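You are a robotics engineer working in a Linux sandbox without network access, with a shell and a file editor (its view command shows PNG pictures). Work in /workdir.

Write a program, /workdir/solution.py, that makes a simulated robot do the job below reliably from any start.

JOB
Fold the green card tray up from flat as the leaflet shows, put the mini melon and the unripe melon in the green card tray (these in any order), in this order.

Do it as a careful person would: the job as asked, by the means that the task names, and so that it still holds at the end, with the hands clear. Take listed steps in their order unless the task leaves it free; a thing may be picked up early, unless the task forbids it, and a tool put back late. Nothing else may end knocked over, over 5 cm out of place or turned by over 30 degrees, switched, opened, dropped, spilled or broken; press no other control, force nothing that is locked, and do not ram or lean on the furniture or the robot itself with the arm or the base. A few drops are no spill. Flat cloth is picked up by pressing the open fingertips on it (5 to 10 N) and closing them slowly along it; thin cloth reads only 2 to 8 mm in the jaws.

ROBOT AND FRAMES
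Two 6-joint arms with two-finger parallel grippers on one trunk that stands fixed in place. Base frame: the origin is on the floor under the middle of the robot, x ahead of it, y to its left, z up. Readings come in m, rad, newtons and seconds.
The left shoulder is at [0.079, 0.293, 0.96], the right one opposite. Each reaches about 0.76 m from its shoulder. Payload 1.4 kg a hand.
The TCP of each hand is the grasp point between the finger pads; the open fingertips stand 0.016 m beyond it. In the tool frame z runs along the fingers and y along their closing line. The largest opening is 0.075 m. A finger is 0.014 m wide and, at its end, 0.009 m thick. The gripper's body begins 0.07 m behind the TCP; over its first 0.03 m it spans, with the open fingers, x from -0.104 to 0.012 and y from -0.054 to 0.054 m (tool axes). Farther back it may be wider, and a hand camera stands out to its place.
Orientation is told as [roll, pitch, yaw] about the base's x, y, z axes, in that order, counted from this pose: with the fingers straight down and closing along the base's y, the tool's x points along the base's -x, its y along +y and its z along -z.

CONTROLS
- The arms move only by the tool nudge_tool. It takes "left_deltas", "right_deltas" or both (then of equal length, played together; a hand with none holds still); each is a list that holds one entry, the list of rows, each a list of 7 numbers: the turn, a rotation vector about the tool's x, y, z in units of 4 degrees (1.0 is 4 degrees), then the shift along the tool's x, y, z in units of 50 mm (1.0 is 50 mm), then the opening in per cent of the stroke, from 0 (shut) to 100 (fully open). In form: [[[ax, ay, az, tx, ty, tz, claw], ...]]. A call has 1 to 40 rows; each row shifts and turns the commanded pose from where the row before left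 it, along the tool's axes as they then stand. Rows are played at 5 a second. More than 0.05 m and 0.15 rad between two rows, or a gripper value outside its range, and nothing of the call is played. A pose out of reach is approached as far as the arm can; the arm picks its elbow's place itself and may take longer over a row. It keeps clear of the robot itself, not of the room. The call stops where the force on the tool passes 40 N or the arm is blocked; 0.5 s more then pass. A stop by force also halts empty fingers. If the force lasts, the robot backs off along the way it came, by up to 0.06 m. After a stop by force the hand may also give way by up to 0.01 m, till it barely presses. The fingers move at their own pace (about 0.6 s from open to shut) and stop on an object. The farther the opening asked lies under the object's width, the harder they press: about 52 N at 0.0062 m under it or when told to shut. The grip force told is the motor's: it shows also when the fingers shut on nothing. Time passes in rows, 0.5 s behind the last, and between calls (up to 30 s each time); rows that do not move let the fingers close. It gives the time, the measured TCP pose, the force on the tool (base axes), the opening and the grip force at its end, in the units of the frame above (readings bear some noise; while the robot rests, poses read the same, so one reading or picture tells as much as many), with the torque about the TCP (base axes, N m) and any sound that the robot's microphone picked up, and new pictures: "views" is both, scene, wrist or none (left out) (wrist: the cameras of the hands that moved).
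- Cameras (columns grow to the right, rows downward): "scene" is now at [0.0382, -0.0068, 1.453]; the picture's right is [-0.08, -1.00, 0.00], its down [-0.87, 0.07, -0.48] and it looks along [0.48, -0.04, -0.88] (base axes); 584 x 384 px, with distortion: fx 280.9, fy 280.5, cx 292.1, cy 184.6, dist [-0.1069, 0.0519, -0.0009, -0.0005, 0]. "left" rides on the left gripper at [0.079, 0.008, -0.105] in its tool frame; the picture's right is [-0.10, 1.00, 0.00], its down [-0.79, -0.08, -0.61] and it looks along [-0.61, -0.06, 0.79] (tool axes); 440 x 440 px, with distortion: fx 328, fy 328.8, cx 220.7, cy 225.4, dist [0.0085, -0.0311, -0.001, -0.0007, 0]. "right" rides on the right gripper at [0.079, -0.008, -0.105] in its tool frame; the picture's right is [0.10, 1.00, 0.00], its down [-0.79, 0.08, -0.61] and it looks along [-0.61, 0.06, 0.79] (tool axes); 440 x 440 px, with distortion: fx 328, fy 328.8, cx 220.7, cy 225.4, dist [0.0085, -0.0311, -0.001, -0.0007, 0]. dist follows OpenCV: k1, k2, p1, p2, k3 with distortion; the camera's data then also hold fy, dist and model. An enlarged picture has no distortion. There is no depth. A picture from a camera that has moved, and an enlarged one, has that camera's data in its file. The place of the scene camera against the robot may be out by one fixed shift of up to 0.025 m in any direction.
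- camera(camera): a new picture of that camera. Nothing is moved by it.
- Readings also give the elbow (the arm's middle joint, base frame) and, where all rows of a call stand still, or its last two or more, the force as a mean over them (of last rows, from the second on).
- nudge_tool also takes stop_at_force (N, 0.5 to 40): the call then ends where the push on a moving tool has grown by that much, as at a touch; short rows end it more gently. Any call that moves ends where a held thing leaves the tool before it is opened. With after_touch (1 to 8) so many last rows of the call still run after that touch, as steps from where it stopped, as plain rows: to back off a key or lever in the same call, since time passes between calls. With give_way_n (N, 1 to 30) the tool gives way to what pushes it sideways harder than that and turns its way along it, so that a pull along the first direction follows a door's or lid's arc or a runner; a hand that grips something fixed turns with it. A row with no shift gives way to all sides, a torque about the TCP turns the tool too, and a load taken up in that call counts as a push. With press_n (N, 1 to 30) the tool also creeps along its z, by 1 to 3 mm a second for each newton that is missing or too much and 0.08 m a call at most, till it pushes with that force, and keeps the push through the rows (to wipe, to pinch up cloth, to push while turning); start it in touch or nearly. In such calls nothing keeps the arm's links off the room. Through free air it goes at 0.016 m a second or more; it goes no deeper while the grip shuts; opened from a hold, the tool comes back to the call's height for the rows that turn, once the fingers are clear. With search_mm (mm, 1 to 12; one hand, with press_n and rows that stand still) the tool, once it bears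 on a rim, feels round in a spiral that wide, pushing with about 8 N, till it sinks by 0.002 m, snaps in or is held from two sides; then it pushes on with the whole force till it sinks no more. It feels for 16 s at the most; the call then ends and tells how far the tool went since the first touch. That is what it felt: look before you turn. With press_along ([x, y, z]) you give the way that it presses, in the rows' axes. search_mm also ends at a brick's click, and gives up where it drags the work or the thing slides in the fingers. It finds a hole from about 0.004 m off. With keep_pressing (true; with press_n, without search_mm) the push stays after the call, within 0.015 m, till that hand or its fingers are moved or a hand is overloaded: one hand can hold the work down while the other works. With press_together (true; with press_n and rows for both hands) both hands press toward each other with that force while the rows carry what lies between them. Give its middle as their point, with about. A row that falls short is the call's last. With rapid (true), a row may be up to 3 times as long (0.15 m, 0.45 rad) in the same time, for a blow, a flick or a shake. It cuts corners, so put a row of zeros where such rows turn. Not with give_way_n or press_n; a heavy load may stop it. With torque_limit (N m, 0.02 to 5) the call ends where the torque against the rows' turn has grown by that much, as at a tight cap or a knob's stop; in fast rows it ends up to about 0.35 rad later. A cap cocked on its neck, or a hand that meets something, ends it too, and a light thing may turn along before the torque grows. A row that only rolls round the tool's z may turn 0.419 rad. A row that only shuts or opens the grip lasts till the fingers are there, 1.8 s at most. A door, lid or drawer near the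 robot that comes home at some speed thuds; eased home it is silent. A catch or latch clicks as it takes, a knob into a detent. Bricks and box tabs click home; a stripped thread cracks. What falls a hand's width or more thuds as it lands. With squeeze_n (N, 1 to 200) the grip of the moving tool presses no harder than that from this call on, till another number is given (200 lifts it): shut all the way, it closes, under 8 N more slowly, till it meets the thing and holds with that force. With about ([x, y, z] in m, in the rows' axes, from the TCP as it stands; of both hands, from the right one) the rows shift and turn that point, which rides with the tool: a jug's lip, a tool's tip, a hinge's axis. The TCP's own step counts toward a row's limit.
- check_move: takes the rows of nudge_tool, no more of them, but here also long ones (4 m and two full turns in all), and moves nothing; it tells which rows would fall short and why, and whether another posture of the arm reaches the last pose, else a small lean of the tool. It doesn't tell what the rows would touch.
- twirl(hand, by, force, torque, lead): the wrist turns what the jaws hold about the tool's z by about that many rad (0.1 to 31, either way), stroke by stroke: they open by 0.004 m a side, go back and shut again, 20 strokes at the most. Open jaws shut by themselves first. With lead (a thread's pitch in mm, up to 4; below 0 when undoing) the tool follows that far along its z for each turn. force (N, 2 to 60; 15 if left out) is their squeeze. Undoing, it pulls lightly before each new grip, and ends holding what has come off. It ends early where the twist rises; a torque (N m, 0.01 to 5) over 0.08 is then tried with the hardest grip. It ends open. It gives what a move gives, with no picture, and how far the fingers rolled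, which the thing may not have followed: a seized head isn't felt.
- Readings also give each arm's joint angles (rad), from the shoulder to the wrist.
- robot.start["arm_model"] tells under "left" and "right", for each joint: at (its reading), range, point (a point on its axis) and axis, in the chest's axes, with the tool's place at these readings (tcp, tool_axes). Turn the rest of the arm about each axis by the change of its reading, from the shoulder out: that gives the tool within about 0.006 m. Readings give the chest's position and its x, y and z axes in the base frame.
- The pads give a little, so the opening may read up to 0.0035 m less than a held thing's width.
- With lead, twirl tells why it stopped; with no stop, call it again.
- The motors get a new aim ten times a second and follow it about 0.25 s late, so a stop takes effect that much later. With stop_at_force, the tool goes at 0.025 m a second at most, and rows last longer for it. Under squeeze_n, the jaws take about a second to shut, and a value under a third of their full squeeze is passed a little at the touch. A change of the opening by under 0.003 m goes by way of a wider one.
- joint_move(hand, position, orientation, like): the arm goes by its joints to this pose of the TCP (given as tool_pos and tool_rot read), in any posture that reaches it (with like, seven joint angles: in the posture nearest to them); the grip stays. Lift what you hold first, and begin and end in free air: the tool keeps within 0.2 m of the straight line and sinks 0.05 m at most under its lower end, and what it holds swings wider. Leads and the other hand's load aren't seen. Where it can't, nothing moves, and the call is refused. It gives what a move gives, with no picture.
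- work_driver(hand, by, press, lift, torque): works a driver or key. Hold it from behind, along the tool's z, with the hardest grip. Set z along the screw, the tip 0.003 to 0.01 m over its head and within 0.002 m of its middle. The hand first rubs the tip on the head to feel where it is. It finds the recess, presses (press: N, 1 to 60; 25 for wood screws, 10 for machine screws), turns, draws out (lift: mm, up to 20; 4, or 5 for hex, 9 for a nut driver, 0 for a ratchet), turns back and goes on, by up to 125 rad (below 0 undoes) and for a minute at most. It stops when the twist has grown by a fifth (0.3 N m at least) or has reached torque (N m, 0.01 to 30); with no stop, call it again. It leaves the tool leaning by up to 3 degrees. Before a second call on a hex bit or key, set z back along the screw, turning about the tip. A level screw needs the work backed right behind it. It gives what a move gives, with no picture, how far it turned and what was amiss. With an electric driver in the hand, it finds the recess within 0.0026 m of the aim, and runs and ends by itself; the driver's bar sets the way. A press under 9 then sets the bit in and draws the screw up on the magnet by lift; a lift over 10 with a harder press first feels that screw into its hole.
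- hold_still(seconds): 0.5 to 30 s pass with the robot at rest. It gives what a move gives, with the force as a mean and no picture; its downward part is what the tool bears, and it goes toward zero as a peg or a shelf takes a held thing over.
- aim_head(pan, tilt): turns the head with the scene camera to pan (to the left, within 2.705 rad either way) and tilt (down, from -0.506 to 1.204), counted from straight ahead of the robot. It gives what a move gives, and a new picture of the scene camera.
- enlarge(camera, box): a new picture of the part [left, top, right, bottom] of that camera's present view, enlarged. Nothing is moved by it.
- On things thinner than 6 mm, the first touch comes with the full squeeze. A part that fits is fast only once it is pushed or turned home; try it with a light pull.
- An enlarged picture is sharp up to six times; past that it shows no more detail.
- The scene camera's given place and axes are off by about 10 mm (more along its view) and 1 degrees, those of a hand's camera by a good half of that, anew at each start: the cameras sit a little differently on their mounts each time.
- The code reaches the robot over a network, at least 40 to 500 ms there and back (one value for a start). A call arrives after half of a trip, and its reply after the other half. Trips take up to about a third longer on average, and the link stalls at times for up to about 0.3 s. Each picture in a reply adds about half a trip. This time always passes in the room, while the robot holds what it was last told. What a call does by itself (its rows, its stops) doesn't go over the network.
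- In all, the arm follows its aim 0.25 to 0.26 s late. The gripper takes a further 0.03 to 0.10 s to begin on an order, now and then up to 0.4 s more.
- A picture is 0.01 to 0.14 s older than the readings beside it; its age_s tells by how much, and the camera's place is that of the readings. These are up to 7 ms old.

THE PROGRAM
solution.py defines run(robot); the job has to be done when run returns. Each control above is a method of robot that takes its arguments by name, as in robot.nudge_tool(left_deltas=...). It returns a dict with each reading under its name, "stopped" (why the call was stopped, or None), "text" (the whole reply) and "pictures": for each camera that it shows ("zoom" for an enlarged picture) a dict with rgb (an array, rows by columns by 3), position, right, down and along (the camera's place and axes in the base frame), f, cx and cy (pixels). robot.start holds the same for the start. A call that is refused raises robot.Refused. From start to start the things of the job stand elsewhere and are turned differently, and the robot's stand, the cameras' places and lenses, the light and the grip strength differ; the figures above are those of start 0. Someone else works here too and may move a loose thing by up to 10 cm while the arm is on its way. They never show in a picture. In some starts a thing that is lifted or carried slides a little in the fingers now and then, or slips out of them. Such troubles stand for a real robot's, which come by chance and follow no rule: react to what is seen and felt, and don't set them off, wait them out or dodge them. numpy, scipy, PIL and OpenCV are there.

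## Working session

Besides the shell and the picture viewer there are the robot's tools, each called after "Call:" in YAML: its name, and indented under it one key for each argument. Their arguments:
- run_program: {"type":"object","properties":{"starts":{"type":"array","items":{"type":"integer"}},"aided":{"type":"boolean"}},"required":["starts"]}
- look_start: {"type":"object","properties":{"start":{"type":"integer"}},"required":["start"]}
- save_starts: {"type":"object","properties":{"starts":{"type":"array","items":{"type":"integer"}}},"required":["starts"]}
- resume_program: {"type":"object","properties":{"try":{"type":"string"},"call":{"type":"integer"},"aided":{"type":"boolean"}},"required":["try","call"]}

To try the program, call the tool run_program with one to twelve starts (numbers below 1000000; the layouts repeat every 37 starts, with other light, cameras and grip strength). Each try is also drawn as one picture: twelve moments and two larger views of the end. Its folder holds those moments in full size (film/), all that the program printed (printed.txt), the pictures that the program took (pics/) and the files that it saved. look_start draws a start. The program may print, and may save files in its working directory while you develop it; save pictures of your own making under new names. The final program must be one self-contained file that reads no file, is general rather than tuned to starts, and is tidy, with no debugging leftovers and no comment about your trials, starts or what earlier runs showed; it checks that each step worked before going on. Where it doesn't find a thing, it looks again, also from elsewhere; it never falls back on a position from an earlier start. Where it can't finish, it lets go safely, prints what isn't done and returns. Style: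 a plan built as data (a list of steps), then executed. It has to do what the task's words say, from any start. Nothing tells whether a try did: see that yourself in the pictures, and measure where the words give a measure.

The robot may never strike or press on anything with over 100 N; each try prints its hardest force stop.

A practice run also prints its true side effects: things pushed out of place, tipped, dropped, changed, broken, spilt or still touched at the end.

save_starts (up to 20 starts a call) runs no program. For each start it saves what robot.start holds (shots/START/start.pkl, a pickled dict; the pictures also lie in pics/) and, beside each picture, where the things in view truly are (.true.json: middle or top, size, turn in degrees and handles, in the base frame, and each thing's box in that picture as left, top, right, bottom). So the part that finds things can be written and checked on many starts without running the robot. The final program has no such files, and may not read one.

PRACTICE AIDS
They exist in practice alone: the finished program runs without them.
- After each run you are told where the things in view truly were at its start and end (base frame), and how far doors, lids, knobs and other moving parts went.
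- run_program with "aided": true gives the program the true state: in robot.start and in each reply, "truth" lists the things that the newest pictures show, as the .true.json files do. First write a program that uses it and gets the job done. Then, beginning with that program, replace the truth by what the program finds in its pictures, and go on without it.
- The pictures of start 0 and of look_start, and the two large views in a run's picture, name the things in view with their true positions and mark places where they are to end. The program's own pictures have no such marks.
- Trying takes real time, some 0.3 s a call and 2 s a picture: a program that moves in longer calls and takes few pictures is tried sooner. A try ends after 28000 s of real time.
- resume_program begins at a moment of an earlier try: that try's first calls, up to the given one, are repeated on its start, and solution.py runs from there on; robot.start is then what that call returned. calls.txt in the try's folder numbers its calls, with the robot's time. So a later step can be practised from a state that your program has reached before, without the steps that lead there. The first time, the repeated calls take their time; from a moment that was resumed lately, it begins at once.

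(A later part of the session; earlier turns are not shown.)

```bash
cd /workdir; sed -n 1,250p src/f_steps.py
```

```text
# ------------------------------------------------------------------ doing the steps

DRAG_FORCE, MELON_SQUEEZE, CREASE_SECONDS, LOOKOUT = 6, 22, 8, 0.15
ALL_WAYS = unit(np.array([way for way in product((-1, 0, 1), (-1, 0, 1), (0, 1)) if any(way)]))
PARKED = {arm: np.array([swing, -0.05, 1.45, 1.4, np.pi / 2, 0.0]) for arm, swing in zip(ARMS, (-0.4, 0.05))}


class Moved(StepFailed):
    """A thing is no longer where the stroke was planned for."""


def parked(arm, swing=None):
    """A pose high up and out of the way. The right arm stays in front of its shoulder: the table may end at a wall there."""
    return chain(arm, PARKED[arm] if swing is None else np.array([swing, *PARKED[arm][1:]]), FULL_OPENING)[0]


class Job:
    """What is known of the table, and the actions of which the steps are made."""

    def __init__(self, robot):
        self.rig = Rig(robot)
        self.eyes = Eyes(self.rig)
        self.tray, self.leaflet, self.melons, self.support = None, None, {}, None
        self.holder, self.hold_force, self.held = None, 0, None
        self.clicks = dict.fromkeys(SIDES, 0)

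    def obstacles(self, but=None):
        return [self.leaflet, *(melon for name, melon in self.melons.items() if name != but)]

    # ---- looking

    def sweep(self, arm):
        """A hand's views of the table from high above it, and its poses for them."""
        views, poses = [], []
        for swing in (0.05, 0.4, 0.75):
            self.travel(arm, parked(arm, swing))
            views.append(self.eyes.hand(arm))
            poses.append(self.rig.pose(arm))
        self.travel(arm, parked(arm))
        return views, poses

    def park(self, arms=ARMS):
        for arm in sorted(arms, key=lambda arm: -self.rig.pose(arm).tip[2]):
            if length(self.rig.pose(arm).p - parked(arm).p) > 0.02 and not self.holds(arm):
                self.travel(arm, parked(arm))

    def survey(self):
        """Finds the tray, the leaflet and the melons."""
        for arm in ARMS:
            self.rise(arm, 0.12)
        self.park()
        hands = [view for arm in ARMS for view in self.eyes.learn_mount(arm, *self.sweep(arm))]
        seen = self.eyes.calibrate(hands)
        self.tray = seen.tray
        views = [self.eyes.scene(), *(view.moved(error) for view, error in zip(hands, seen.errors[1:]))]
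        self.leaflet, _ = find_leaflet(views, self.robot_balls())
        self.note_melons(views)
        foot = [self.leaflet.foot + np.cross(UP, self.leaflet.back) * 0.2 * side for side in SIDES]
        rests = [melon.centre + heading(angle) * 0.04 for melon in self.melons.values() for angle in np.arange(8) * np.pi / 4]
        self.support = cv2.convexHull(np.float32([*self.tray.corners(), *foot, *rests])[:, :2].copy())

    def robot_balls(self):
        return np.vstack([self.rig.balls(arm) for arm in ARMS])

    def note_melons(self, views):
        """Notes each melon as the surest of these views shows it, and tells which were seen."""
        sights = sorted(((share / (0.005 + view.doubt[3] * length(melon.centre - view.position)), name, melon) for view in views
                         for name, (melon, share) in find_melons(view, self.robot_balls()).items()), key=lambda sight: sight[0])
        seen = {name: melon for _, name, melon in sights}
        self.melons.update(seen)
        return set(seen)

    def find_melon(self, name):
        """Looks for a melon with the arms out of the way: by the scene camera, then by each hand."""
        self.melons.pop(name, None)
        self.park()
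        if name not in self.note_melons([self.eyes.scene()]) and not any(name in self.note_melons(self.sweep(arm)[0]) for arm in ARMS):
            raise StepFailed(f"the {name} is not seen")

    def look(self, arms, creases=(), search=False):
        """Brings the tray up to date; gives how far the first of these hands truly is from where it reads."""
        seen = self.eyes.sight(self.tray, arms, creases, search)
        if seen.share < 0.4:
            raise StepFailed("the tray is not seen clearly")
        self.tray = seen.tray
        return seen.errors[1, :3]

    def lookout(self, arm, pose):
        """The pose above this one from which the hand's camera sees the most, as far as the other arm leaves room."""
        way = raised(arm, joints_for(arm, pose), TABLE + LOOKOUT)
        while len(way) > 2 and self.room_at(arm, way[-1], FULL_OPENING) < 0.012:
            way.pop()
        return chain(arm, way[-1], FULL_OPENING)[0]

    def line_up(self, posture, stroke_of):
        """Looks at the tray from above a stroke, and fits the posture to where the hand sees it."""
        arm, planned = posture.arm, self.tray
        lookout = self.lookout(arm, posture.pose(0))
        if self.held:
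            self.travel(arm, lookout.opened(0.0), 0.13)
        else:
            self.travel(arm, lookout)
        error = self.look([arm])
        if self.tray.distance_to(planned) > 0.02:
            raise Moved("the tray has moved")
        if not self.held:
            self.rig.move(arm, [lookout.opened(float(posture.pose(0).opening))] * 2)
        return replace(posture, shift=posture.shift - error, path=stroke_of(self.tray).path)

    def look_back(self, arm, creases=(), search=False):
        """Looks at the tray from above the place where a hand has just worked."""
        self.travel(arm, self.lookout(arm, self.rig.pose(arm)).opened(self.rig.told[arm].opening))
        self.look([arm], creases, search)

    # ---- getting about

    def room_at(self, arm, q, opening):
        """An arm's least gap, at each of these joint angles, to the other arm and the things that stand about."""
        balls = arm_balls(arm, q, opening)
        return np.minimum(gap_between(balls, self.rig.balls(OTHER[arm])) - 0.022, room_in_scene(balls, self.obstacles() if self.leaflet else []))

    def room_over_tray(self, arm, q, opening):
        return self.tray.room_for(arm_balls(arm, q, opening)).min(-1) - 0.01 if self.tray else np.ones(q.shape[:-1])

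    def way_out(self, arm, q, opening):
        """Joint angles on the way from a tight spot into free air, each step the one that gains the most room."""
        way, best = [q], -np.inf
        while len(way) < 14:
            options = joints_for(arm, chain(arm, way[-1])[0].shifted(0.015 * ALL_WAYS))
            options = np.vstack([options, way[-1] + 0.04 * np.eye(6)[:3], way[-1] - 0.04 * np.eye(6)[:3]])
            options = options[joint_room(options) >= min(joint_room(q), 0.03)]
            merit = sum(-np.exp(-room(arm, options, opening) / 0.01) for room in (self.room_at, self.room_over_tray))
            if not len(options) or merit.max() <= best or best > -0.003:
                break
            way.append(options[merit.argmax()])
            best = merit.max()
        return way

    def travel(self, arm, goal, least_height=0.0):
        """Brings a hand through free air to a pose, by the first of several ways that keeps clear of everything."""
        rig = self.rig
        rig.resettle(arm)
        start, best, most = rig.told[arm], None, -np.inf
        opening = max(rig.pose(arm).opening, goal.opening)
        ends = rig.joints(arm), joints_for(arm, goal)
        if joint_room(ends[1]) < -0.02:
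            raise StepFailed(f"a pose is out of the {arm} arm's reach")
        enough = min(0.015, *self.room_at(arm, np.array(ends), opening) - 0.002)
        for tight, share, height in product((False, True), (0, 0.5, 1), (least_height, 0.16, 0.23, 0.3)):
            if not share and height == least_height:
                exits = [self.way_out(arm, q, opening) if tight else [q] for q in ends]
            out, back = (way[:-1] + raised(arm, way[-1], TABLE + height) for way in exits)
            middle = (out[-1] + back[-1]) / 2
            across = [out[-1], *([middle + share * (PARKED[arm] - middle)] if share else []), back[-1]]
            way = joint_way([*out[:-1], *across, *back[-2::-1]])
            room = min(self.room_at(arm, way, opening).min(), self.room_over_tray(arm, joint_way(across), opening).min())
            if room > most:
                best, most = way, room
            if room >= enough:
                break
        if most < min(enough, 0.002):
            self.note(f"NOWAY {most:.3f} {enough:.3f} {self.room_at(arm, np.array(ends), opening)} {np.round(ends, 2).tolist()} {rig.joints(OTHER[arm]).round(2)}", arm)
            raise StepFailed(f"the {arm} arm has no clear way")
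        openings = np.linspace(start.opening, goal.opening, len(best))
        rig.move(arm, [chain(arm, q, opening)[0] for q, opening in zip(best[1:-1], openings[1:])] + [goal])
        if rig.astray(arm) and length(rig.pose(arm).p - goal.p) < 0.04:
            rig.resettle(arm)
            rig.move(arm, [goal])
        if length(rig.pose(arm).p - goal.p) > 0.015:
            raise StepFailed(f"the {arm} hand did not get where it was sent")

    def descend(self, arm, goal):
        """From a lookout, straight down to a pose."""
        way = raised(arm, joints_for(arm, goal), self.rig.told[arm].tip[2] - 0.03)
        if joint_room(way[0]) < -0.02:
            raise StepFailed(f"a pose is out of the {arm} arm's reach")
        self.rig.move(arm, [chain(arm, q, goal.opening)[0] for q in way[::-1]])
        if length(self.rig.pose(arm).p - goal.p) > 0.012:
            raise StepFailed(f"the {arm} hand did not get down to its place")

    def rise(self, arm, by):
        pose, opening = self.rig.pose(arm), self.rig.told[arm].opening
        way = raised(arm, self.rig.joints(arm), pose.tip[2] + by)
        self.rig.move(arm, [chain(arm, q, opening)[0] for q in way[1:]], step=0.02)

    def make_way(self, arm, poses, gap=0.1):
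        """Takes the other arm off if it is near one of these poses of a hand, or the way up from them."""
        other = OTHER[arm]
        way = np.array([q for pose in poses for q in raised(arm, joints_for(arm, pose), TABLE + LOOKOUT)])
        if gap_between(arm_balls(arm, way, FULL_OPENING), self.rig.balls(other)).min() < gap:
            self.park([other])

    def let_go(self):
        if arm := self.holder:
            self.make_way(arm, [self.rig.pose(arm)], 0.07)
            self.holder = None
            self.rise(arm, 0.09)

    def back_off(self):
        """After trouble: frees both hands, the upper one first, and takes them out of the way, but for one with a melon."""
        rig, self.holder = self.rig, None
        arms = sorted(ARMS, key=lambda arm: -rig.pose(arm).tip[2])
        for arm in arms:
            pose = rig.pose(arm)
            rig.told[arm] = pose.opened(0.0 if self.holds(arm) else min(pose.opening + 0.015 * (pose.opening > 0.001), FULL_OPENING))
            rig.unsure.add(arm)
            with suppress(StepFailed):
                rig.move(arm, [rig.told[arm]] * 2)
                self.rise(arm, TABLE + 0.12 - pose.tip[2])
        for arm in arms * 2:
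            with suppress(StepFailed):
                self.park([arm])

    # ---- a place at which the arms can work

    def effort(self, steps, tray, limit=np.inf):
        """The cost of doing the steps in turn, beginning with this tray, the first counting most; it gives up above the limit."""
        total = 0.0
        for number, step in enumerate(steps):
            stroke = step.stroke(tray)
            total += min(plan_hold(step.hold(tray, stroke.trays), stroke, self.obstacles())[0], 7) ** 2 / (1 + number)
            if total > limit:
                break
            tray = tray.folded({crease: np.radians(angle) for crease, angle in step.result.items()})
        return total

    def may_stand(self, tray):
        """Whether the middle of the floor lies where there is surely table, and the card keeps clear of the other things."""
        floor = [tray.at(e * 0.1, s * 0.03)[:2] for e in SIDES for s in SIDES]
        if any(cv2.pointPolygonTest(self.support, numbers(corner), False) < 0 for corner in floor):
            return False
        rooms = []
        for share in (0, 0.5, 1):
            corners = np.pad(self.tray.toward(tray, share).corners(), ((0, 0), (0, 1)))
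            rooms.append(min(thing.room_for(corners).min() - 0.025 * (thing is not self.leaflet) for thing in self.obstacles()))
        return min(rooms) >= min(rooms[0], 0.02) - 0.002

    def handles(self):
        return [side for side in SIDES if self.tray.degrees("wall", side) > 70]

    def make_room(self, steps):
        """If the arms cannot do the first of these steps well where the tray is, slides it to a better place for all."""
        for _ in range(3):
            tray, goal = self.tray, None
            if (first := self.effort(steps[:1], tray)) < 2.7 ** 2:
                return
            least = self.effort(steps, tray) - 3
            grid = np.arange(-0.18, 0.19, 0.03)
            spins = np.radians(np.arange(-60, 61, 10)) if self.handles() else [0]
            places = [Tray(tray.x + x, tray.y + y, tray.yaw + spin, tray.angles) for x, y, spin in product(grid, grid, spins)]
```

```bash
cd /workdir; sed -n 251,490p src/f_steps.py; cat src/g_run.py
```

```text
            places.sort(key=lambda place: place.distance_to(HANDY_PLACE) + 0.3 * place.distance_to(tray))
            better = (place for place in islice(filter(self.may_stand, places), 200) if self.effort(steps[:1], place) < first - 1)
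            for place in islice(better, 20):
                toll = 20 * place.distance_to(tray)
                if (effort := self.effort(steps, place, least - toll) + toll) < least:
                    least, goal = effort, place
            if goal is None:
                return
            self.drag(goal)

    def drag(self, goal):
        """Slides the tray to a place, or as far toward it as one arm can."""
        rig, handles = self.rig, self.handles()
        self.let_go()
        for share in (1, 0.6, 0.3):
            near = self.tray.toward(goal, share)
            makers = [partial(wall_carry, goal=near, side=side) for side in handles] or [partial(floor_drag, goal=near)]
            (_, posture), maker = min(((plan_alone([(arm, maker(self.tray)) for arm in ARMS], self.obstacles()), maker) for maker in makers),
                                      key=lambda option: option[0][0])
            if posture:
                break
        else:
            raise StepFailed("no arm can slide the tray")
        self.make_way(posture.arm, posture.ends())
        arm, posture = posture.arm, self.line_up(posture, maker)
        poses = [posture.pose(index) for index in range(len(posture.path))]
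        if handles:
            self.descend(arm, poses[0])
            rig.move(arm, [poses[0].opened(0.0)] * 3, squeeze_n=15)
            rig.move(arm, [pose.opened(0.0) for pose in poses], step=0.015)
            rig.move(arm, [poses[-1]] * 2, squeeze_n=200)
        else:
            self.descend(arm, poses[0].shifted(UP * 0.016))
            rig.move(arm, [poses[0].shifted(-UP * 0.002)], step=0.009)
            rig.play(arm, [pose.shifted(-UP * 0.002) for pose in [poses[0]] * 4 + poses], step=0.012,
                     press_n=DRAG_FORCE, press_along=numbers(-posture.R[2]))
            rig.unsure.add(arm)
        self.tray = near
        self.rise(arm, 0.04)
        self.look_back(arm, search=True)

    # ---- folding

    def beside_holder(self, stroke):
        """The cost of the free arm's best posture for a stroke, and that posture."""
        postures = Postures(OTHER[self.holder], stroke, self.obstacles())
        cost, index = postures.best_beside(self.rig.pose(self.holder).tip, self.rig.balls(self.holder), ARM_GAP - 0.007)
        return cost, None if index is None else postures[index]

    def get_set(self, step):
        """Sees that one hand holds the tray down for a step, and lines the other up above its stroke."""
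        rig, stroke = self.rig, step.stroke(self.tray)
        cost, hold = plan_hold(step.hold(self.tray, stroke.trays), stroke, self.obstacles())
        if not self.holder or not self.beside_holder(stroke)[0] < cost + 0.6:
            self.let_go()
            if hold is None:
                raise StepFailed("the arms cannot reach that part of the tray")
            self.make_way(hold.arm, hold.ends())
            pose = replace(self.line_up(hold, lambda tray: step.hold(tray, [])), shift=hold.shift).pose(0)
            self.descend(hold.arm, pose.shifted(UP * 0.016))
            rig.move(hold.arm, [pose.shifted(-UP * 0.002)], step=0.009)
            self.holder, self.hold_force = hold.arm, 0
        if step.hold_force != self.hold_force:
            rig.bear_down(self.holder, step.hold_force)
            self.hold_force = step.hold_force
        _, posture = self.beside_holder(step.stroke(self.tray))
        if posture is None:
            raise StepFailed("the free arm finds no posture for its stroke")
        return self.line_up(posture, step.stroke)

    def set_before(self, posture):
        """Sets the fingertips a little before the start of a stroke; one that starts on the table is fitted to its felt height."""
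        first = posture.path[0]
        start = posture.pose(0).shifted(-first.lead * 0.014)
        if first.point[2] > TABLE + 0.005:
            self.descend(posture.arm, start)
            return posture
        self.descend(posture.arm, start.shifted(UP * 0.016))
        start = start.shifted(UP * (TABLE - first.point[2]))
        height = self.rig.touch_down(posture.arm, start, 0.009)
        return posture.shifted(UP * (-0.006 if height is None else height - start.p[2]))

    def push_through(self, step, seconds=0):
        """Runs a step's stroke and stays at its end, so that the crease takes a set."""
        posture = self.set_before(self.get_set(step))
        arm, first, start = posture.arm, posture.path[0], posture.pose(0)
        self.expect(step)
        self.rig.move(arm, [pushing(arm, start.shifted(first.lead * 0.014 * (t - 1)), first.force * t) for t in (0.33, 0.67)] + posture.aims())
        self.note("pushed", arm)
        if seconds:
            self.rig.wait(seconds)
        return posture

    def expect(self, step):
        self.tray = self.tray.folded({crease: np.radians(angle) for crease, angle in step.result.items()})

    def withdraw(self, step, arm, way, **options):
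        """Takes the hand off the card, and looks what has become of it."""
        self.rig.move(arm, way, step=0.015, **options)
        self.look_back(arm, step.creases())

    def lift_edge(self, step):
        posture = self.set_before(self.get_set(step))
        rig, arm, lead, start = self.rig, posture.arm, posture.path[0].lead, posture.pose(0)
        rig.move(arm, [pushing(arm, start.shifted(-lead * before), lead * push - UP * down)
                       for before, push, down in [(0.009, 1, 2), (0.004, 3, 2), (0, 5, 3), (0, 8, 3), (0, 10, 3), (0, 10, 1)]])
        beyond = lead @ (rig.pose(arm).tip - start.tip)
        self.note(f"at edge {beyond * 1e3:.0f} dz {posture.shift[2] * 1e3:.0f}", arm)
        if beyond < 0.02:
            self.expect(step)
            rig.move(arm, posture.shifted(lead * max(beyond - 0.002, 0)).aims())
            self.note("lifted", arm)
        here = Pose(rig.pose(arm).p, posture.R)
        self.withdraw(step, arm, [here.shifted(UP * 0.004), here.shifted(UP * 0.012 - lead * 0.036)])

    def fold_wall(self, step):
        posture = self.push_through(step, CREASE_SECONDS)
        out = -posture.path[0].lead
        self.withdraw(step, posture.arm, [posture.pose(-1).shifted(UP * up + out * off) for up, off in ((0.015, 0.012), (0.035, 0.035), (0.06, 0.05))])

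    def turn_ear(self, step):
        posture = self.push_through(step, CREASE_SECONDS)
        inward = posture.path[-1].lead
        self.withdraw(step, posture.arm, [posture.pose(index) for index in range(len(posture.path) - 1, -1, -2) if posture.path[index].lead @ inward > 0])

    def nudge(self, step):
        posture = self.push_through(step)
        self.withdraw(step, posture.arm, [posture.pose(0).shifted(-posture.path[0].lead * 0.012)])

    def raise_flap(self, step):
        posture = self.push_through(step, CREASE_SECONDS)
        out = -posture.path[0].lead
        self.withdraw(step, posture.arm, [posture.pose(-1).shifted(UP * up + out * off) for up, off in ((0.01, 0.04), (0.035, 0.06))])

    def roll_flap(self, step):
        """The stroke, and then a pinch that rises a little, so that the tabs pass over the floor."""
        rig, before = self.rig, self.rig.clicks
        posture = self.push_through(step)
        arm, last, out = posture.arm, posture.pose(-1), -posture.path[0].lead
        shut = last.shifted(out * (last.opening - 0.008) / 2 + UP * 0.003).opened(0.0)
        rig.move(arm, [shut.shifted(-out * 0.004)] * 2 + [shut] * 3)
        self.note("pinched", arm)
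        clear = shut.shifted(-out * 0.004).opened(0.035)
        rig.move(arm, [clear] * 3)
        self.clicks[step.end] = rig.clicks - before
        self.withdraw(step, arm, [clear.shifted(UP * 0.08)])

    def press_top(self, step):
        before = self.rig.clicks
        posture = self.get_set(step)
        self.descend(posture.arm, posture.pose(0).shifted(UP * 0.012))
        self.rig.move(posture.arm, posture.aims(), step=0.004)
        self.note("pressed", posture.arm)
        self.clicks[step.end] += self.rig.clicks - before
        self.withdraw(step, posture.arm, [posture.pose(0).shifted(UP * 0.02)])

    # ---- the melons

    def holds(self, arm):
        """Whether a hand has a melon in its jaws."""
        if self.held and self.rig.pose(self.held.arm).opening < 0.035:
            self.held = None
        return bool(self.held) and self.held.arm == arm

    def carries(self, name):
        return any(map(self.holds, ARMS)) and self.held.name == name

    def in_tray(self, name):
        return name in self.melons and (np.abs(self.tray.local(self.melons[name].centre)) < [HALF_LENGTH - 0.02, HALF_WIDTH - 0.012, 0.055]).all()

    def plan_grasp(self, name, arms, like=None):
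        melon = self.melons[name]
        choices = [(arm, melon_grasp(melon, arm, short, like)) for arm in arms for short in (0, 0.008, 0.014, 0.02, 0.025)]
        _, posture = plan_alone(choices, [Ground(melon.centre[2] - 0.032), self.tray, *self.obstacles(but=name)])
        if posture is None:
            raise StepFailed(f"no hand can reach the {name}")
        return posture

    def pick_melon(self, step):
        """Closes in on a melon in stages, looking at it anew at each."""
        rig, name = self.rig, step.melon
        self.let_go()
        self.find_melon(name)
        if self.in_tray(name):
            return
        posture = self.plan_grasp(name, ARMS)
        arm = posture.arm
        self.travel(arm, posture.pose(0))
        for stage in (1, 2, 3):
            planned = self.melons[name]
            if name not in self.note_melons([self.eyes.hand(arm)]) or length(self.melons[name].centre - planned.centre) > 0.06 / stage:
                rig.move(arm, [posture.pose(0)], step=0.015)
                raise Moved(f"the {name} is not where it was")
            posture = self.plan_grasp(name, [arm], posture.R)
            lag = rig.told[arm].p - rig.pose(arm).p
            rig.move(arm, [posture.pose(index).shifted(lag) for index in (stage - 1, stage)], step=0.01)
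            self.note(f"stage {stage} lag {(lag * 1e3).round()} now {((posture.pose(stage).p - rig.pose(arm).p) @ posture.R * 1e3).round()}", arm)
        if (posture.pose(3).p - rig.pose(arm).p) @ posture.R[:, 2] > 0.009:
            rig.move(arm, [posture.pose(1)], step=0.01)
            raise StepFailed(f"the fingers did not get round the {name}")
        grip = posture.pose(-1).shifted(lag)
        rig.move(arm, [grip], step=0.002)
        rig.move(arm, [grip.opened(0.0)] * 5, squeeze_n=MELON_SQUEEZE)
        axis = heading(self.melons.pop(name).yaw) @ posture.R
        self.held = Held(name, arm, rig.pose(arm).opening, posture.path[-1].short, np.arctan(axis[2] / axis[0]))
        self.note("gripped", arm)
        self.rise(arm, 0.05)
        self.note("risen", arm)

    def lay_melon(self, step):
        """Sets the held melon down on the tray's floor, and looks whether it lies there."""
        rig, held, arm = self.rig, self.held, self.held.arm

        def stroke(tray, u, spin):
            melon = Melon(tray.at(u, 0, CARD + MELON_WIDE + 0.003), tray.yaw + spin)
            room = min([tray.room_for(melon.balls(), ["floor"]).min(), *(thing.room_for(melon.balls()).min() for thing in self.obstacles())])
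            return melon_lay(tray, melon, held, 100 * max(0.02 - room, 0) + 20 * (room < 0.002))

        makers = [partial(stroke, u=u, spin=spin) for u in (-0.075, -0.055, 0.055, 0.075) for spin in np.arange(12) * np.pi / 6]
        (_, posture), maker = min(((plan_alone([(arm, maker(self.tray))], self.obstacles()), maker) for maker in makers),
                                  key=lambda option: option[0][0])
        if posture is None:
            raise StepFailed("the hand cannot get into the tray")
        self.make_way(arm, posture.ends())
        posture = self.line_up(posture, maker)
        pose = posture.pose(-1)
        self.descend(arm, pose.shifted(UP * 0.025).opened(0.0))
        height = rig.touch_down(arm, pose.opened(0.0), 0.018)
        posture = posture.shifted(UP * ((height or rig.pose(arm).p[2]) - pose.p[2]))
        self.note(f"laid {posture.shift[2] * 1e3:.0f}", arm)
        pose = posture.pose(-1)
        rig.move(arm, [pose.opened(0.0)] + [pose.opened(held.width + more) for more in (0.004, 0.008, 0.014)], squeeze_n=200)
        self.held = None
        rig.move(arm, [posture.pose(0)], step=0.012)
        self.look_back(arm)
        self.find_melon(held.name)


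# ------------------------------------------------------------------ the plan

@dataclass(eq=False)
class Step:
    """One step: its action, the test that it is done, and for a fold its stroke, its hold and the angles it should leave.

    A step that is not needed only tidies up for the next, and is passed over when its tries are spent.
    """
    name: str
    action: Callable
    done: Callable
    stroke: Callable = None
    hold: Callable = None
    result: dict = field(default_factory=dict)
    also_moves: tuple = ()
    hold_force: float = 18
    end: int = 0
    melon: str = ""
    tries: int = 4
    needed: bool = True

    def creases(self):
        return (*self.result, *self.also_moves)


WALL_NAMES, END_NAMES = {-1: "near", 1: "far"}, {-1: "left", 1: "right"}


def wall_steps(side):
    wall, name = ("wall", side), f"the {WALL_NAMES[side]} long wall"

    def hold(tray, trays):
        return wall_hold(tray, side, trays)

    return (Step(f"lift {name}", Job.lift_edge, lambda job: job.tray.degrees(*wall) > 8, lambda tray: edge_lift(tray, wall), hold, {wall: 18}, hold_force=26, tries=6),
            Step(f"fold {name}", Job.fold_wall, lambda job: job.tray.degrees(*wall) > 72, lambda tray: wall_fold(tray, side), hold,
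                 {wall: 86, ("ear", -1, side): -12, ("ear", 1, side): -12}, hold_force=26))


def end_steps(end):
    """The steps that turn an end's ears in, and those that close the end over them."""
    outer, inner, name = ("outer", end), ("inner", end), f"the {END_NAMES[end]} end"
    walls, ears = [("wall", side) for side in SIDES], [("ear", end, side) for side in SIDES]

    def hold(tray, trays):
        return end_hold(tray, end, trays)

    def rolled(job):
        return job.tray.degrees(*outer) > 78 and job.tray.degrees(*inner) > 160

    def lifted(job):
        start, rising, *_ = job.tray.panels()[inner]
        return rolled(job) or (start + INNER * rising)[2] > TABLE + 0.01

    def ear_steps(side):
        ear, wall, ear_name = ("ear", end, side), ("wall", side), f"the {WALL_NAMES[side]} ear of {name}"
        turn_in = Step(f"turn in {ear_name}", Job.turn_ear, lambda job: rolled(job) or job.tray.degrees(*ear) > 70,
                       lambda tray: ear_turn(tray, end, side), hold, {ear: 87}, (wall,))
        return (turn_in,
                replace(turn_in, name=f"square {ear_name}", done=lambda job: rolled(job) or job.tray.degrees(*ear) > 81, tries=2, needed=False),
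                Step(f"ease back {ear_name}", Job.nudge, lambda job: rolled(job) or job.tray.degrees(*ear) < 95,
                     lambda tray: ear_ease(tray, end, side), hold, {ear: 88}, (wall,), tries=2, needed=False),
                Step(f"straighten the {WALL_NAMES[side]} long wall", Job.nudge, lambda job: rolled(job) or job.tray.degrees(*wall) > 84,
                     lambda tray: wall_nudge(tray, side), hold, {wall: 86}, tries=2, needed=False))

    turn_in, square, ease, straighten = zip(*map(ear_steps, SIDES))
    return [turn_in[0], square[0], turn_in[1], square[1]], [
        *turn_in, *square, *ease, *straighten,
        Step(f"lift the flap of {name}", Job.lift_edge, lifted, lambda tray: edge_lift(tray, outer), hold, {outer: 6, inner: 6}, hold_force=24, tries=6),
        Step(f"raise the outer wall of {name}", Job.raise_flap, lambda job: job.tray.degrees(*outer) > 24, lambda tray: flap_raise(tray, end),
             hold, {outer: 38, inner: 34}, (*walls, *ears)),
        Step(f"roll the inner wall of {name} over", Job.roll_flap, rolled, lambda tray: flap_roll(tray, end), hold, {outer: 90, inner: 180}, end=end),
        Step(f"press the tabs of {name} home", Job.press_top, lambda job: job.clicks[end] >= 2, lambda tray: top_press(tray, end), hold,
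             {outer: 90, inner: 180}, end=end)]


def melon_steps(name):
    return [Step(f"pick up the {name}", Job.pick_melon, lambda job: job.in_tray(name) or job.carries(name), melon=name, tries=6),
            Step(f"lay the {name} in the tray", Job.lay_melon, lambda job: job.in_tray(name), melon=name, tries=6)]


def make_plan(melons):
    """The stages in the leaflet's order. Within a stage, the first step that is not done is the next."""
    (lift_far, fold_far), (lift_near, fold_near) = wall_steps(1), wall_steps(-1)
    (left_ears, close_left), (right_ears, close_right) = end_steps(-1), end_steps(1)
    return [("raise the long walls", [lift_far, lift_near, fold_near, fold_far]),
            ("turn the ears in", left_ears + right_ears),
            ("close the right end", close_right),
            ("close the left end", close_left),
            ("put the melons in the tray", [step for name in melons for step in melon_steps(name)])]


def do_stage(job, steps, later):
    """Works through a stage, and backs off, looks and tries again where a step goes wrong."""
    tries = Counter()
    while step := next((step for step in steps if not step.done(job) and (step.needed or tries[step] < step.tries)), None):
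        if tries[step] >= step.tries:
            raise StepFailed(f"could not {step.name}")
        tries[step] += 1
        try:
            if step.stroke:
                ahead = [fold for fold in steps + later * bool(job.handles()) if fold.stroke and fold.needed and not fold.done(job)]
                job.make_room(list(dict.fromkeys([step, *ahead])))
            job.begin(step)
            step.action(job, step)
        except Moved as trouble:
            job.note(f"MOVED {trouble}", "left")
            tries[step] -= 0.75
        except StepFailed as trouble:
            print(f"Trouble in trying to {step.name}: {trouble}")
            job.back_off()
            with suppress(StepFailed):
                job.look(ARMS, step.creases())


def run(robot):
    job = JOB(robot)
    job.survey()
    nearest_first = sorted(MELONS, key=lambda name: length(job.melons[name].centre - ARM_BASE["right"]) if name in job.melons else np.inf)
    plan = make_plan(nearest_first)
    try:
        while plan:
            do_stage(job, plan[0][1], [step for _, steps in plan[1:] for step in steps])
            plan.pop(0)
    except StepFailed as trouble:
        print(f"Stopped: {trouble}. Not done: {'; '.join(title for title, _ in plan)}.")
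    job.back_off()
```

```bash
cd /workdir; cat src/e_see.py
```

```text
# ------------------------------------------------------------------ seeing

GREEN, WARM = 0.11, 0.2  # log colour ratios, against grey, from which a pixel is card or else table and cut edge
MELONS = ("mini melon", "unripe melon")
MELON_HEIGHT = TABLE + 0.031
CUT_EDGES = {"wall": (1,), "ear": (0, 1, 2, 3), "outer": (0, 2), "strip": (0, 2), "inner": (0, 1, 2)}
CREASE_RANGES = {"wall": (0, 110), "ear": (-36, 120), "outer": (0, 96), "inner": (-6, 182)}


def colour_ratios(rgb):
    """Per pixel, in logarithms: green over red, red over blue, and brightness."""
    red, green, blue = np.moveaxis(np.log(cv2.GaussianBlur(rgb.astype(np.float32), (0, 0), 0.8) + 6), -1, 0)
    return np.dstack([green - red, red - blue, green])


def colour_cast(picture):
    """The ratios of grey in a camera: the robot, which is in every picture, is the least warm of what is not green."""
    ratios = colour_ratios(picture["rgb"]).reshape(-1, 3)
    ratios = ratios[ratios[:, 0] < 0]
    return np.median(ratios[ratios[:, 1] < np.percentile(ratios[:, 1], 25)], 0) * np.float32([1, 1, 0])


@dataclass
class View:
    """A picture without distortion and its camera, which may be off by a shift and a turn about the pivot."""
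    ratios: np.ndarray
    f: float
    centre: np.ndarray
    position: np.ndarray
    R: np.ndarray
    pivot: np.ndarray
    doubt: np.ndarray

    @classmethod
    def of(cls, picture, cast, doubt):
        rgb, f, centre = picture["rgb"], picture["f"], np.array([picture["cx"], picture["cy"]])
        lens = np.array([[f, 0, centre[0]], [0, picture.get("fy", f), centre[1]], [0, 0, 1]])
        plain = np.array([[f, 0, centre[0]], [0, f, centre[1]], [0, 0, 1]])
        ratios = cv2.undistort(colour_ratios(rgb) - cast, lens, np.array(picture.get("dist", np.zeros(5)), float), None, plain)
        position, R = np.array(picture["position"]), np.column_stack([picture[way] for way in ("right", "down", "along")])
        return cls(ratios, f, centre, position, Rotation.from_matrix(R).as_matrix(), position, np.repeat(doubt, 3))

    def moved(self, error):
        spin, pivot = turn(error[3:]), self.pivot + error[:3]
        return replace(self, position=pivot + spin @ (self.position - self.pivot), R=spin @ self.R, pivot=pivot)

    def project(self, points):
        """Pixels of points, and the pixels that a metre spans there."""
        local = (points - self.position) @ self.R
        scale = self.f / np.maximum(local[..., 2], 1e-3)
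        return self.centre + local[..., :2] * each(scale), scale

    def rays(self, pixels):
        return np.concatenate([(pixels - self.centre) / self.f, np.ones_like(pixels[..., :1])], -1) @ self.R.T

    def at_height(self, pixels, height):
        rays = self.rays(pixels)
        return self.position + rays * each((height - self.position[2]) / rays[..., 2])

    def sample(self, pixels, image=None):
        """Values at a table of pixels; zero, which is grey, outside the picture."""
        return cv2.remap(self.ratios if image is None else image, np.clip(pixels, -9, 9999).astype(np.float32), None, cv2.INTER_LINEAR)

    def covered(self, balls):
        """The part of the picture that these balls fill."""
        mask, ahead = np.zeros(self.ratios.shape[:2], np.uint8), (balls[:, :3] - self.position) @ self.R[:, 2] > balls[:, 3] + 0.02
        for pixel, scale, radius in zip(*self.project(balls[ahead, :3]), balls[ahead, 3]):
            cv2.circle(mask, pixel.astype(int).tolist(), int(radius * scale) + 2, 1, -1)
        return mask > 0

    def card_map(self):
        """1 where the picture shows green card, -1 where it shows the table, 0 where something else hides them."""
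        greenness, warmth = self.ratios[..., 0], self.ratios[..., 1]
        return np.float32((greenness > 2 * GREEN) & (warmth < WARM)) - ((greenness < 0) & (warmth > WARM))


class Card:
    """The panels as prisms, each in its own axes, and points along the rims of their faces."""
    names = list(Tray(0, 0, 0).panels())

    def __init__(self):
        planes, cut, rims = [], [], []
        for index, (name, (*_, outline)) in enumerate(Tray(0, 0, 0).panels().items()):
            sides = list(zip(outline, np.roll(outline, -1, 0)))
            normals = [unit(np.array([b[1] - a[1], a[0] - b[0], 0])) for a, b in sides]
            planes.append([[*n, n[:2] @ a] for n, (a, _) in zip(normals, sides)] + [[0, 0, s, CARD / 2] for s in (1, -1, 1)][:7 - len(sides)])
            cut.append([k in CUT_EDGES.get(name[0], ()) for k in range(7)])
            for (a, b), s in product(sides, SIDES):
                count = int(np.ceil(length(b - a) / 0.006))
                rims += [[index, *a + (b - a) * (k + 0.5) / count, s * CARD / 2, *unit(b - a), 0] for k in range(count)]
        self.planes, self.cut, rims = np.array(planes), np.array(cut), np.array(rims)
        self.panel, self.point, self.tangent = rims[:, 0].astype(int), rims[:, 1:4], rims[:, 4:]

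    @staticmethod
    def frames(tray):
        hinge, rising, along = (np.array(column) for column in list(zip(*tray.panels().values()))[:3])
        return hinge, np.stack([rising, along, np.cross(rising, along)], -1)

    def place(self, frames, chosen):
        hinge, R = (values[self.panel[chosen]] for values in frames)
        return hinge + (R @ each(self.point[chosen]))[..., 0], (R @ each(self.tangent[chosen]))[..., 0]

    def cast(self, frames, origin, rays):
        """For each ray the panel that it meets first (else -1), and whether it meets green there."""
        hinge, R = frames
        normals = self.planes[..., :3] @ np.swapaxes(R, 1, 2)
        slope = (rays @ normals.reshape(-1, 3).T).reshape(len(rays), -1, 7) + 1e-12
        reach = (self.planes[..., 3] + dot(normals, (hinge - origin)[:, None])) / slope
        entering = np.where(slope < 0, reach, 0)
        enter, leave = entering.max(-1), np.where(slope > 0, reach, np.inf).min(-1)
        first, ray = np.where(enter < leave, enter, np.inf).argmin(1), np.arange(len(rays))
        met = (enter < leave)[ray, first]
        return np.where(met, first, -1), met & ~self.cut[first, entering[ray, first].argmax(-1)]

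    def borders(self, tray, view, panels=None):
        """The rim points at which the view should show green give way to table or cut edge: (index, pixel, normal, scale)."""
        frames = self.frames(tray)
        chosen = np.flatnonzero(np.isin(self.panel, [self.names.index(name) for name in panels or self.names]))
        points, tangents = self.place(frames, chosen)
        pixels, scale = view.project(points)
        along = view.project(points + tangents * 0.001)[0] - pixels
        normals = unit(along[:, ::-1] * [1, -1] + 1e-9)
        shown = (pixels > 3).all(1) & (pixels < np.array(view.ratios.shape[1::-1]) - 3).all(1) & (length(along) > 0.0003 * scale)
        chosen, pixels, normals, scale = (values[shown] for values in (chosen, pixels, normals, scale))
        if not len(chosen):
            return chosen, pixels, normals, scale
        probe, own = normals * each(np.maximum(0.0014 * scale, 2.0)), self.panel[chosen]
        (behind, green_behind), (ahead, green_ahead) = (self.cast(frames, view.position, view.rays(pixels + s * probe)) for s in SIDES)
        facing = dot(frames[1][own, :, 2], view.position - frames[0][own]) * self.point[chosen, 2] > 0
        border = (green_behind != green_ahead) & ((behind == own) | (ahead == own)) & (facing | (np.where(green_behind, behind, ahead) != own))
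        return tuple(values[border] for values in (chosen, pixels, normals * each(np.where(green_behind, 1, -1)), scale))


MODEL = Card()


def border_offsets(view, pixels, normals, scale, reach):
    """How far out from each point the picture's nearest such border lies (else infinite), and whether the spot is hidden."""
    if not len(pixels):
        return np.zeros(0), np.zeros(0, bool)
    count = int(reach * np.median(scale)) + 5
    offsets = np.arange(-count, count + 1)
    greenness, warmth, _ = np.moveaxis(view.sample(pixels[:, None] + each(offsets) * normals[:, None]), -1, 0)
    card, brown = (greenness > 1.5 * GREEN) & (warmth < 1.5 * WARM), (greenness < GREEN) & (warmth > WARM)
    before, after = greenness[:, 3:-4] - GREEN, greenness[:, 4:-3] - GREEN
    found = (before > 0) & (after <= 0) & (card[:, :-7] | card[:, 2:-5]) & (brown[:, 7:] | brown[:, 5:-2])
    where = np.where(found, offsets[3:-4] + before / np.maximum(before - after, 1e-6), np.inf) / each(scale)
    hidden = ~(card | brown)[:, [count - 4, count + 4]].all(1)
    return where[np.arange(len(where)), np.abs(where).argmin(1)], hidden


def agreement(tray, views, panels=None, tolerance=0.002):
    """The length of border, in points, that the views bear out, and that they should."""
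    borne, due = 0.0, 0.0
    for view in views:
        offsets, hidden = border_offsets(view, *MODEL.borders(tray, view, panels)[1:], 3 * tolerance)
        fits = np.exp(-0.5 * (offsets / tolerance) ** 2)
        borne, due = borne + fits.sum(), due + np.maximum(fits, ~hidden).sum()
    return borne, due


def merit(tray, views, panels=None, tolerance=0.002):
    borne, due = agreement(tray, views, panels, tolerance)
    return borne - 0.4 * due


def refine(tray, doubt, views, errors, reaches):
    """Fits the tray's place and creases and the cameras' errors to the borders; doubt tells how far each may be off."""
    prior = np.concatenate([tray.numbers(), np.zeros(6 * len(views))])
    doubt = np.concatenate([doubt, *(view.doubt for view in views)])
    x, size = np.concatenate([tray.numbers(), *errors]), len(tray.numbers())

    def state(x):
        return Tray.of(x[:size]), [view.moved(error) for view, error in zip(views, x[size:].reshape(-1, 6))]

    def misfits(x, matches):
        tray, views = state(x)
        frames = MODEL.frames(tray)
        return np.concatenate([dot(view.project(MODEL.place(frames, chosen)[0])[0] - target, normals)
                               for view, (chosen, target, normals) in zip(views, matches)])

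    for reach in reaches:
        now, matches = state(x), []
        for view in now[1]:
            chosen, pixels, normals, scale = MODEL.borders(now[0], view)
            offsets, _ = border_offsets(view, pixels, normals, scale, reach)
            chosen, pixels, normals, scale, offsets = (v[np.isfinite(offsets)] for v in (chosen, pixels, normals, scale, offsets))
            matches.append((chosen, pixels + normals * each(offsets * scale), normals / each(scale)))
        misfit = misfits(x, matches)
        slopes = np.column_stack([(misfits(x + 1e-5 * way, matches) - misfit) / 1e-5 for way in np.eye(len(x))])
        step = np.zeros(len(x))
        for _ in range(4):
            weight = 1 / (1 + ((misfit + slopes @ step) / (reach / 4)) ** 2) ** 2 / max(reach / 2, 0.0015) ** 2
            knowledge = slopes.T @ (slopes * each(weight)) + np.diag(doubt ** -2.0)
            step = np.linalg.solve(knowledge, (prior - x) / doubt ** 2 - slopes.T @ (weight * misfit))
        x = x + step
    return Tray.of(x[:size]), x[size:].reshape(-1, 6), np.sqrt(np.diag(np.linalg.inv(knowledge)))


FINGER_POINT = np.array([0.006, 0.001, 0.015])  # the point of a finger as its camera sees it, from the middle of its pad's plane


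def mount_error(views, pose):
    """How far a hand's camera sits from its given place, in tool axes, told by its open fingertips: these are
    dark and grey in all of its views. The pose is that of the last view."""
    greenness, warmth, brightness = np.moveaxis(np.max([view.ratios for view in views], 0), -1, 0)
    tips = pose.p + np.array([(FINGER_POINT + [0, pose.opening / 2, 0]) * [1, s, 1] for s in SIDES]) @ pose.R.T
    view, seen = views[-1], []
    for column, row in view.project(tips)[0].round().astype(int):
        window = np.s_[row - 45:row + 80, column - 45:column + 45]
        dark = (greenness[window] < 2 * GREEN) & (warmth[window] < 1.5 * WARM) & (brightness[window] < np.percentile(brightness[window][-15:], 25) + 0.5)
        _, labels = cv2.connectedComponents(cv2.morphologyEx(np.uint8(dark), cv2.MORPH_OPEN, np.ones((3, 3))))
        finger = labels == np.bincount(labels[-1], labels[-1] > 0).argmax()
        top = finger.any(1).argmax()
        if not (0 < top < 90 and 7 < finger[top + 12].sum() < 24):
            return np.zeros(3)
        seen.append([column - 45 + np.nonzero(finger[top:top + 3])[1].mean(), row - 45 + top - 0.5])
    rays = unit(view.rays(np.array(seen)))
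    across = np.eye(3) - rays[:, :, None] * rays[:, None, :]
    position = np.linalg.solve(across.sum(0), (across @ each(tips)).sum(0))[:, 0]
    return (position - view.position) @ pose.R


def best_placing(points, weights, maps, guess, spread):
    """Where on the table (x, y, yaw) a set of weighted points gathers most from the (view, map) pairs, and how much."""
    best, step = np.array(guess, float), np.array([0.02, 0.02, 0.12])
    for counts in (np.ceil(spread / step), (3, 3, 3), (3, 3, 3)):
        xs, ys, yaws = (middle + size * np.arange(-count, count + 1) for middle, size, count in zip(best, step, counts))
        shifts = np.array([(x, y, TABLE) for x, y in product(xs, ys)])
        scores = np.array([sum(view.sample(view.project(shifts[:, None] + points @ turn(UP * yaw).T)[0], image) @ weights
                               for view, image in maps) for yaw in yaws])
        yaw, shift = np.unravel_index(scores.argmax(), scores.shape)
        best, step = np.array([*shifts[shift, :2], yaws[yaw]]), step / 3
    return best, scores.max()


def locate_tray(tray, views, spread):
    """The tray's rough place, from its green against the table all round it."""
    frames = Card.frames(Tray(0, 0, 0, tray.angles))
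    grid = np.array([(u, v, TABLE) for u in np.arange(-0.3, 0.31, 0.02) for v in np.arange(-0.18, 0.19, 0.02)])
    covered = MODEL.cast(frames, UP * 100, grid - UP * 100)[0] >= 0
    far = length(grid[:, None] - grid[covered]).min(1)
    points, weights = grid[far < 0.045] - UP * TABLE, np.where(covered, 1.0, -0.6)[far < 0.045]
    place, _ = best_placing(points, weights, [(view, view.card_map()) for view in views], (tray.x, tray.y, tray.yaw), spread)
    return Tray(*place, tray.angles)


def first_errors(tray, views, spread):
    """For each view, the level shift and turn of its camera that bring the tray roughly to where the picture shows it."""
    errors = []
    for view in views:
        shown = locate_tray(tray, [view], spread)
        spin = UP * (tray.yaw - shown.yaw)
        errors.append([*tray.at(0, 0) + turn(spin) @ (view.pivot - shown.at(0, 0)) - view.pivot, *spin])
    return np.array(errors)


def scan_crease(tray, crease, views):
    """The angle of a crease that the views bear out best; where they tell nothing, it stays."""
    kind, end = crease[:2]
    panels = {"wall": [crease, ("ear", -1, end), ("ear", 1, end)], "ear": [crease]}.get(kind, [("outer", end), ("strip", end), ("inner", end)])
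    angles = np.append(np.radians(np.arange(*CREASE_RANGES[kind], 4)), tray.angles[crease])
    merits = [merit(tray.folded({crease: angle}), views, panels, 0.003) - 3 * abs(angle - angles[-1]) for angle in angles]
    return tray.folded({crease: angles[np.argmax(merits)]})


@dataclass
class Sighting:
    """The tray, the errors of the views that it was fitted to, and the share of its borders that they bear out."""
    tray: Tray
    errors: np.ndarray
    share: float


def fit_tray(tray, creases, views, errors):
    """Fits the tray to the views; the creases named may be anywhere in their range."""
    doubt = np.array([0.015, 0.015, 0.08] + [0.2 if crease in creases else 0.03 for crease in CREASES])
    tray, errors, _ = refine(tray, doubt, views, errors, (0.016, 0.011, 0.007, 0.005))
    for crease in creases:
        tray = scan_crease(tray, crease, [view.moved(error) for view, error in zip(views, errors)])
    tray, errors, _ = refine(tray, doubt, views, errors, (0.006, 0.004, 0.003))
    borne, due = agreement(tray, [view.moved(error) for view, error in zip(views, errors)])
    return Sighting(tray, errors, borne / max(due, 40))


def find_leaflet(views, robot):
    """The leaflet: paper and green drawings, with neither just beside or below them."""
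    grid = np.array(list(product(np.arange(-0.255, 0.26, 0.03), np.arange(-0.045, 0.33, 0.03))))
    inside = (np.abs(grid[:, 0]) < 0.21) & (grid[:, 1] > 0)
    points = np.column_stack([np.where(grid[:, 1] > 0, 0.588, 1) * grid[:, 1], grid[:, 0], 0.809 * np.maximum(grid[:, 1], 0)])
    maps = []
    for view in views:
        greenness, warmth, brightness = np.moveaxis(view.ratios, -1, 0)
        table = (greenness < 0) & (warmth > 1.5 * WARM)
        paper = (warmth < WARM / 2) & (brightness > np.median(brightness[table]) - 0.1)
        drawn = cv2.dilate(np.uint8((greenness > GREEN) & (cv2.blur(np.float32(paper), (31, 31)) > 0.15)), np.ones((5, 5))) > 0
        maps.append((view, np.float32(np.where(drawn, 1.5, 0.5 * paper * ~view.covered(robot) - table))))
    (x, y, yaw), score = best_placing(points, np.where(inside, 1.0, -1.0), maps, (0.55, 0.1, 0), (0.35, 0.55, 1.6))
    return Leaflet(np.array([x, y, TABLE]), heading(yaw)), score


def find_melons(view, robot):
    """The melons that a view shows, by name, each with the share of its outline that is seen."""
    greenness, warmth, _ = np.moveaxis(view.ratios, -1, 0)
    fruit = cv2.morphologyEx(np.float32(greenness + warmth > 0.75), cv2.MORPH_OPEN, np.ones((3, 3)))
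    size = 2 * int(0.15 * np.sqrt(fruit.sum())) + 1
    green = cv2.blur((greenness + 0.08) * fruit, (size, size)) > 0
    blind = np.pad(view.covered(robot)[6:-6, 6:-6], 6, constant_values=True)
    found = {}
    for name, kind, glow in zip(MELONS, (~green, green), (0.0, -1.2)):
        outlines, _ = cv2.findContours(np.uint8(kind & (fruit > 0)), cv2.RETR_EXTERNAL, cv2.CHAIN_APPROX_NONE)
        hidden = blind | (cv2.dilate(fruit * ~kind, np.ones((5, 5))) > 0)
        rims = [outline[~hidden[outline[:, 0, 1], outline[:, 0, 0]], 0] for outline in sorted(outlines, key=cv2.contourArea)[-3:]]
        sights = [fit_melon(view, rim, glow) for rim in rims if len(rim) > 16]
        if sights := [(melon, share) for melon, share in sights if share > 0.45 and (np.abs(melon.centre - [0.55, 0, MELON_HEIGHT]) < [0.5, 0.7, 0.045]).all()]:
            found[name] = max(sights, key=lambda sight: sight[1] * view.project(sight[0].centre)[1])
    return found


def fit_melon(view, rim, glow):
    """The lying melon whose outline runs through the rim's pixels; by its colour it looks about glow pixels larger than it is."""
    middle, radius = cv2.minEnclosingCircle(np.float32(rim))
    distance = 0.034 * view.f / radius
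    rays = unit(view.rays(rim[::len(rim) // 100 + 1].astype(float)))
    height_doubt = 0.004 + view.doubt[0] + view.doubt[3] * distance

    def misfits(x):
        balls = Melon(x[:3], x[3]).balls(9)
        return (length(np.cross(balls[:, :3] - view.position, rays[:, None])) - balls[:, 3]).min(1) * view.f / distance - x[4]

    def costs(x):
        noise = 0.5 + 0.001 * view.f / distance
        robust = np.arctan(misfits(x) / noise) * np.sqrt(40 / len(rays))
        return [*robust, (x[2] - MELON_HEIGHT) / height_doubt, (x[4] - glow) / 0.6]

    centre = view.position + unit(view.rays(np.array(middle))) * distance
    best = min((least_squares(costs, [*centre, yaw, glow], x_scale=[0.01, 0.01, 0.01, 0.5, 1], max_nfev=30) for yaw in (0, 1, 2)),
               key=lambda fit: fit.cost)
    scale = view.project(best.x[:3])[1]
    return Melon(best.x[:3], best.x[3]), (np.abs(misfits(best.x)) < 1 + 0.002 * scale).mean() * min(len(rim) / (6 * MELON_WIDE * scale), 1)


class Eyes:
    """The cameras, and what has been learnt of their errors."""

    def __init__(self, rig):
        self.rig, pictures = rig, rig.robot.start["pictures"]
        self.casts = {camera: colour_cast(picture) for camera, picture in pictures.items()}
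        self.mounts = dict.fromkeys(ARMS, np.zeros(3))
        self.whole_scene = View.of(pictures["scene"], self.casts["scene"], (0.02, 0.02))
        self.scene_error, self.scene_doubt = np.zeros(6), (0.02, 0.02)

    def scene(self, around=None):
        """The scene camera's view, enlarged round some points if they are given."""
        if around is None:
            picture = self.rig.call("camera", camera="scene")["pictures"]["scene"]
        else:
            pixels, scale = self.whole_scene.moved(self.scene_error).project(around)
            margin, size = 0.04 * scale.max(), np.array(self.whole_scene.ratios.shape[1::-1])
            box = [*np.clip(pixels.min(0) - margin, 0, size - 60), *np.clip(pixels.max(0) + margin, 60, size)]
            picture = self.rig.call("enlarge", camera="scene", box=[int(side) for side in box])["pictures"]["zoom"]
        return View.of(picture, self.casts["scene"], self.scene_doubt).moved(self.scene_error)

    def hand(self, arm):
        """A hand's view, whose errors count about the TCP."""
        view = View.of(self.rig.call("camera", camera=arm)["pictures"][arm], self.casts[arm], (0.007, 0.06))
        pose = self.rig.pose(arm)
        return replace(view, position=view.position + pose.R @ self.mounts[arm], pivot=pose.p)

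    def learn_mount(self, arm, views, poses):
        """Learns how a hand's camera sits from its first views, taken with open jaws at these poses; gives them, set right."""
        self.mounts[arm] = mount_error(views, poses[-1])
        return [replace(view, position=view.position + pose.R @ self.mounts[arm]) for view, pose in zip(views, poses)]

    def calibrate(self, hands):
        """Finds the flat tray, and learns from the hands' views of it how far the scene camera is off."""
        whole = self.scene()
        tray = locate_tray(HANDY_PLACE, [whole, *hands], (0.3, 0.4, np.pi / 2))
        views = [self.scene(tray.corners()), *hands]
        seen = fit_tray(tray, (), views, first_errors(tray, views, (0.06, 0.06, 0.12)))
        self.scene_error, self.scene_doubt = self.scene_error + seen.errors[0], (0.001, 0.002)
        return seen

    def sight(self, tray, arms, creases, search):
        """Looks at the tray with the scene camera and these hands; if it isn't there, or if told so, all round that place."""
        hands, sightings = [self.hand(arm) for arm in arms], []
        for wide in (True,) if search else (False, True):
            guess = locate_tray(tray, [self.scene(), *hands], (0.14, 0.14, 0.7)) if wide else tray
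            errors = np.vstack([np.zeros(6), *first_errors(guess, hands, (0.04, 0.04, 0.12))])
            sightings.append(fit_tray(guess, creases, [self.scene(guess.corners()), *hands], errors))
            if sightings[-1].share > 0.6:
                break
        return max(sightings, key=lambda seen: seen.share)
```

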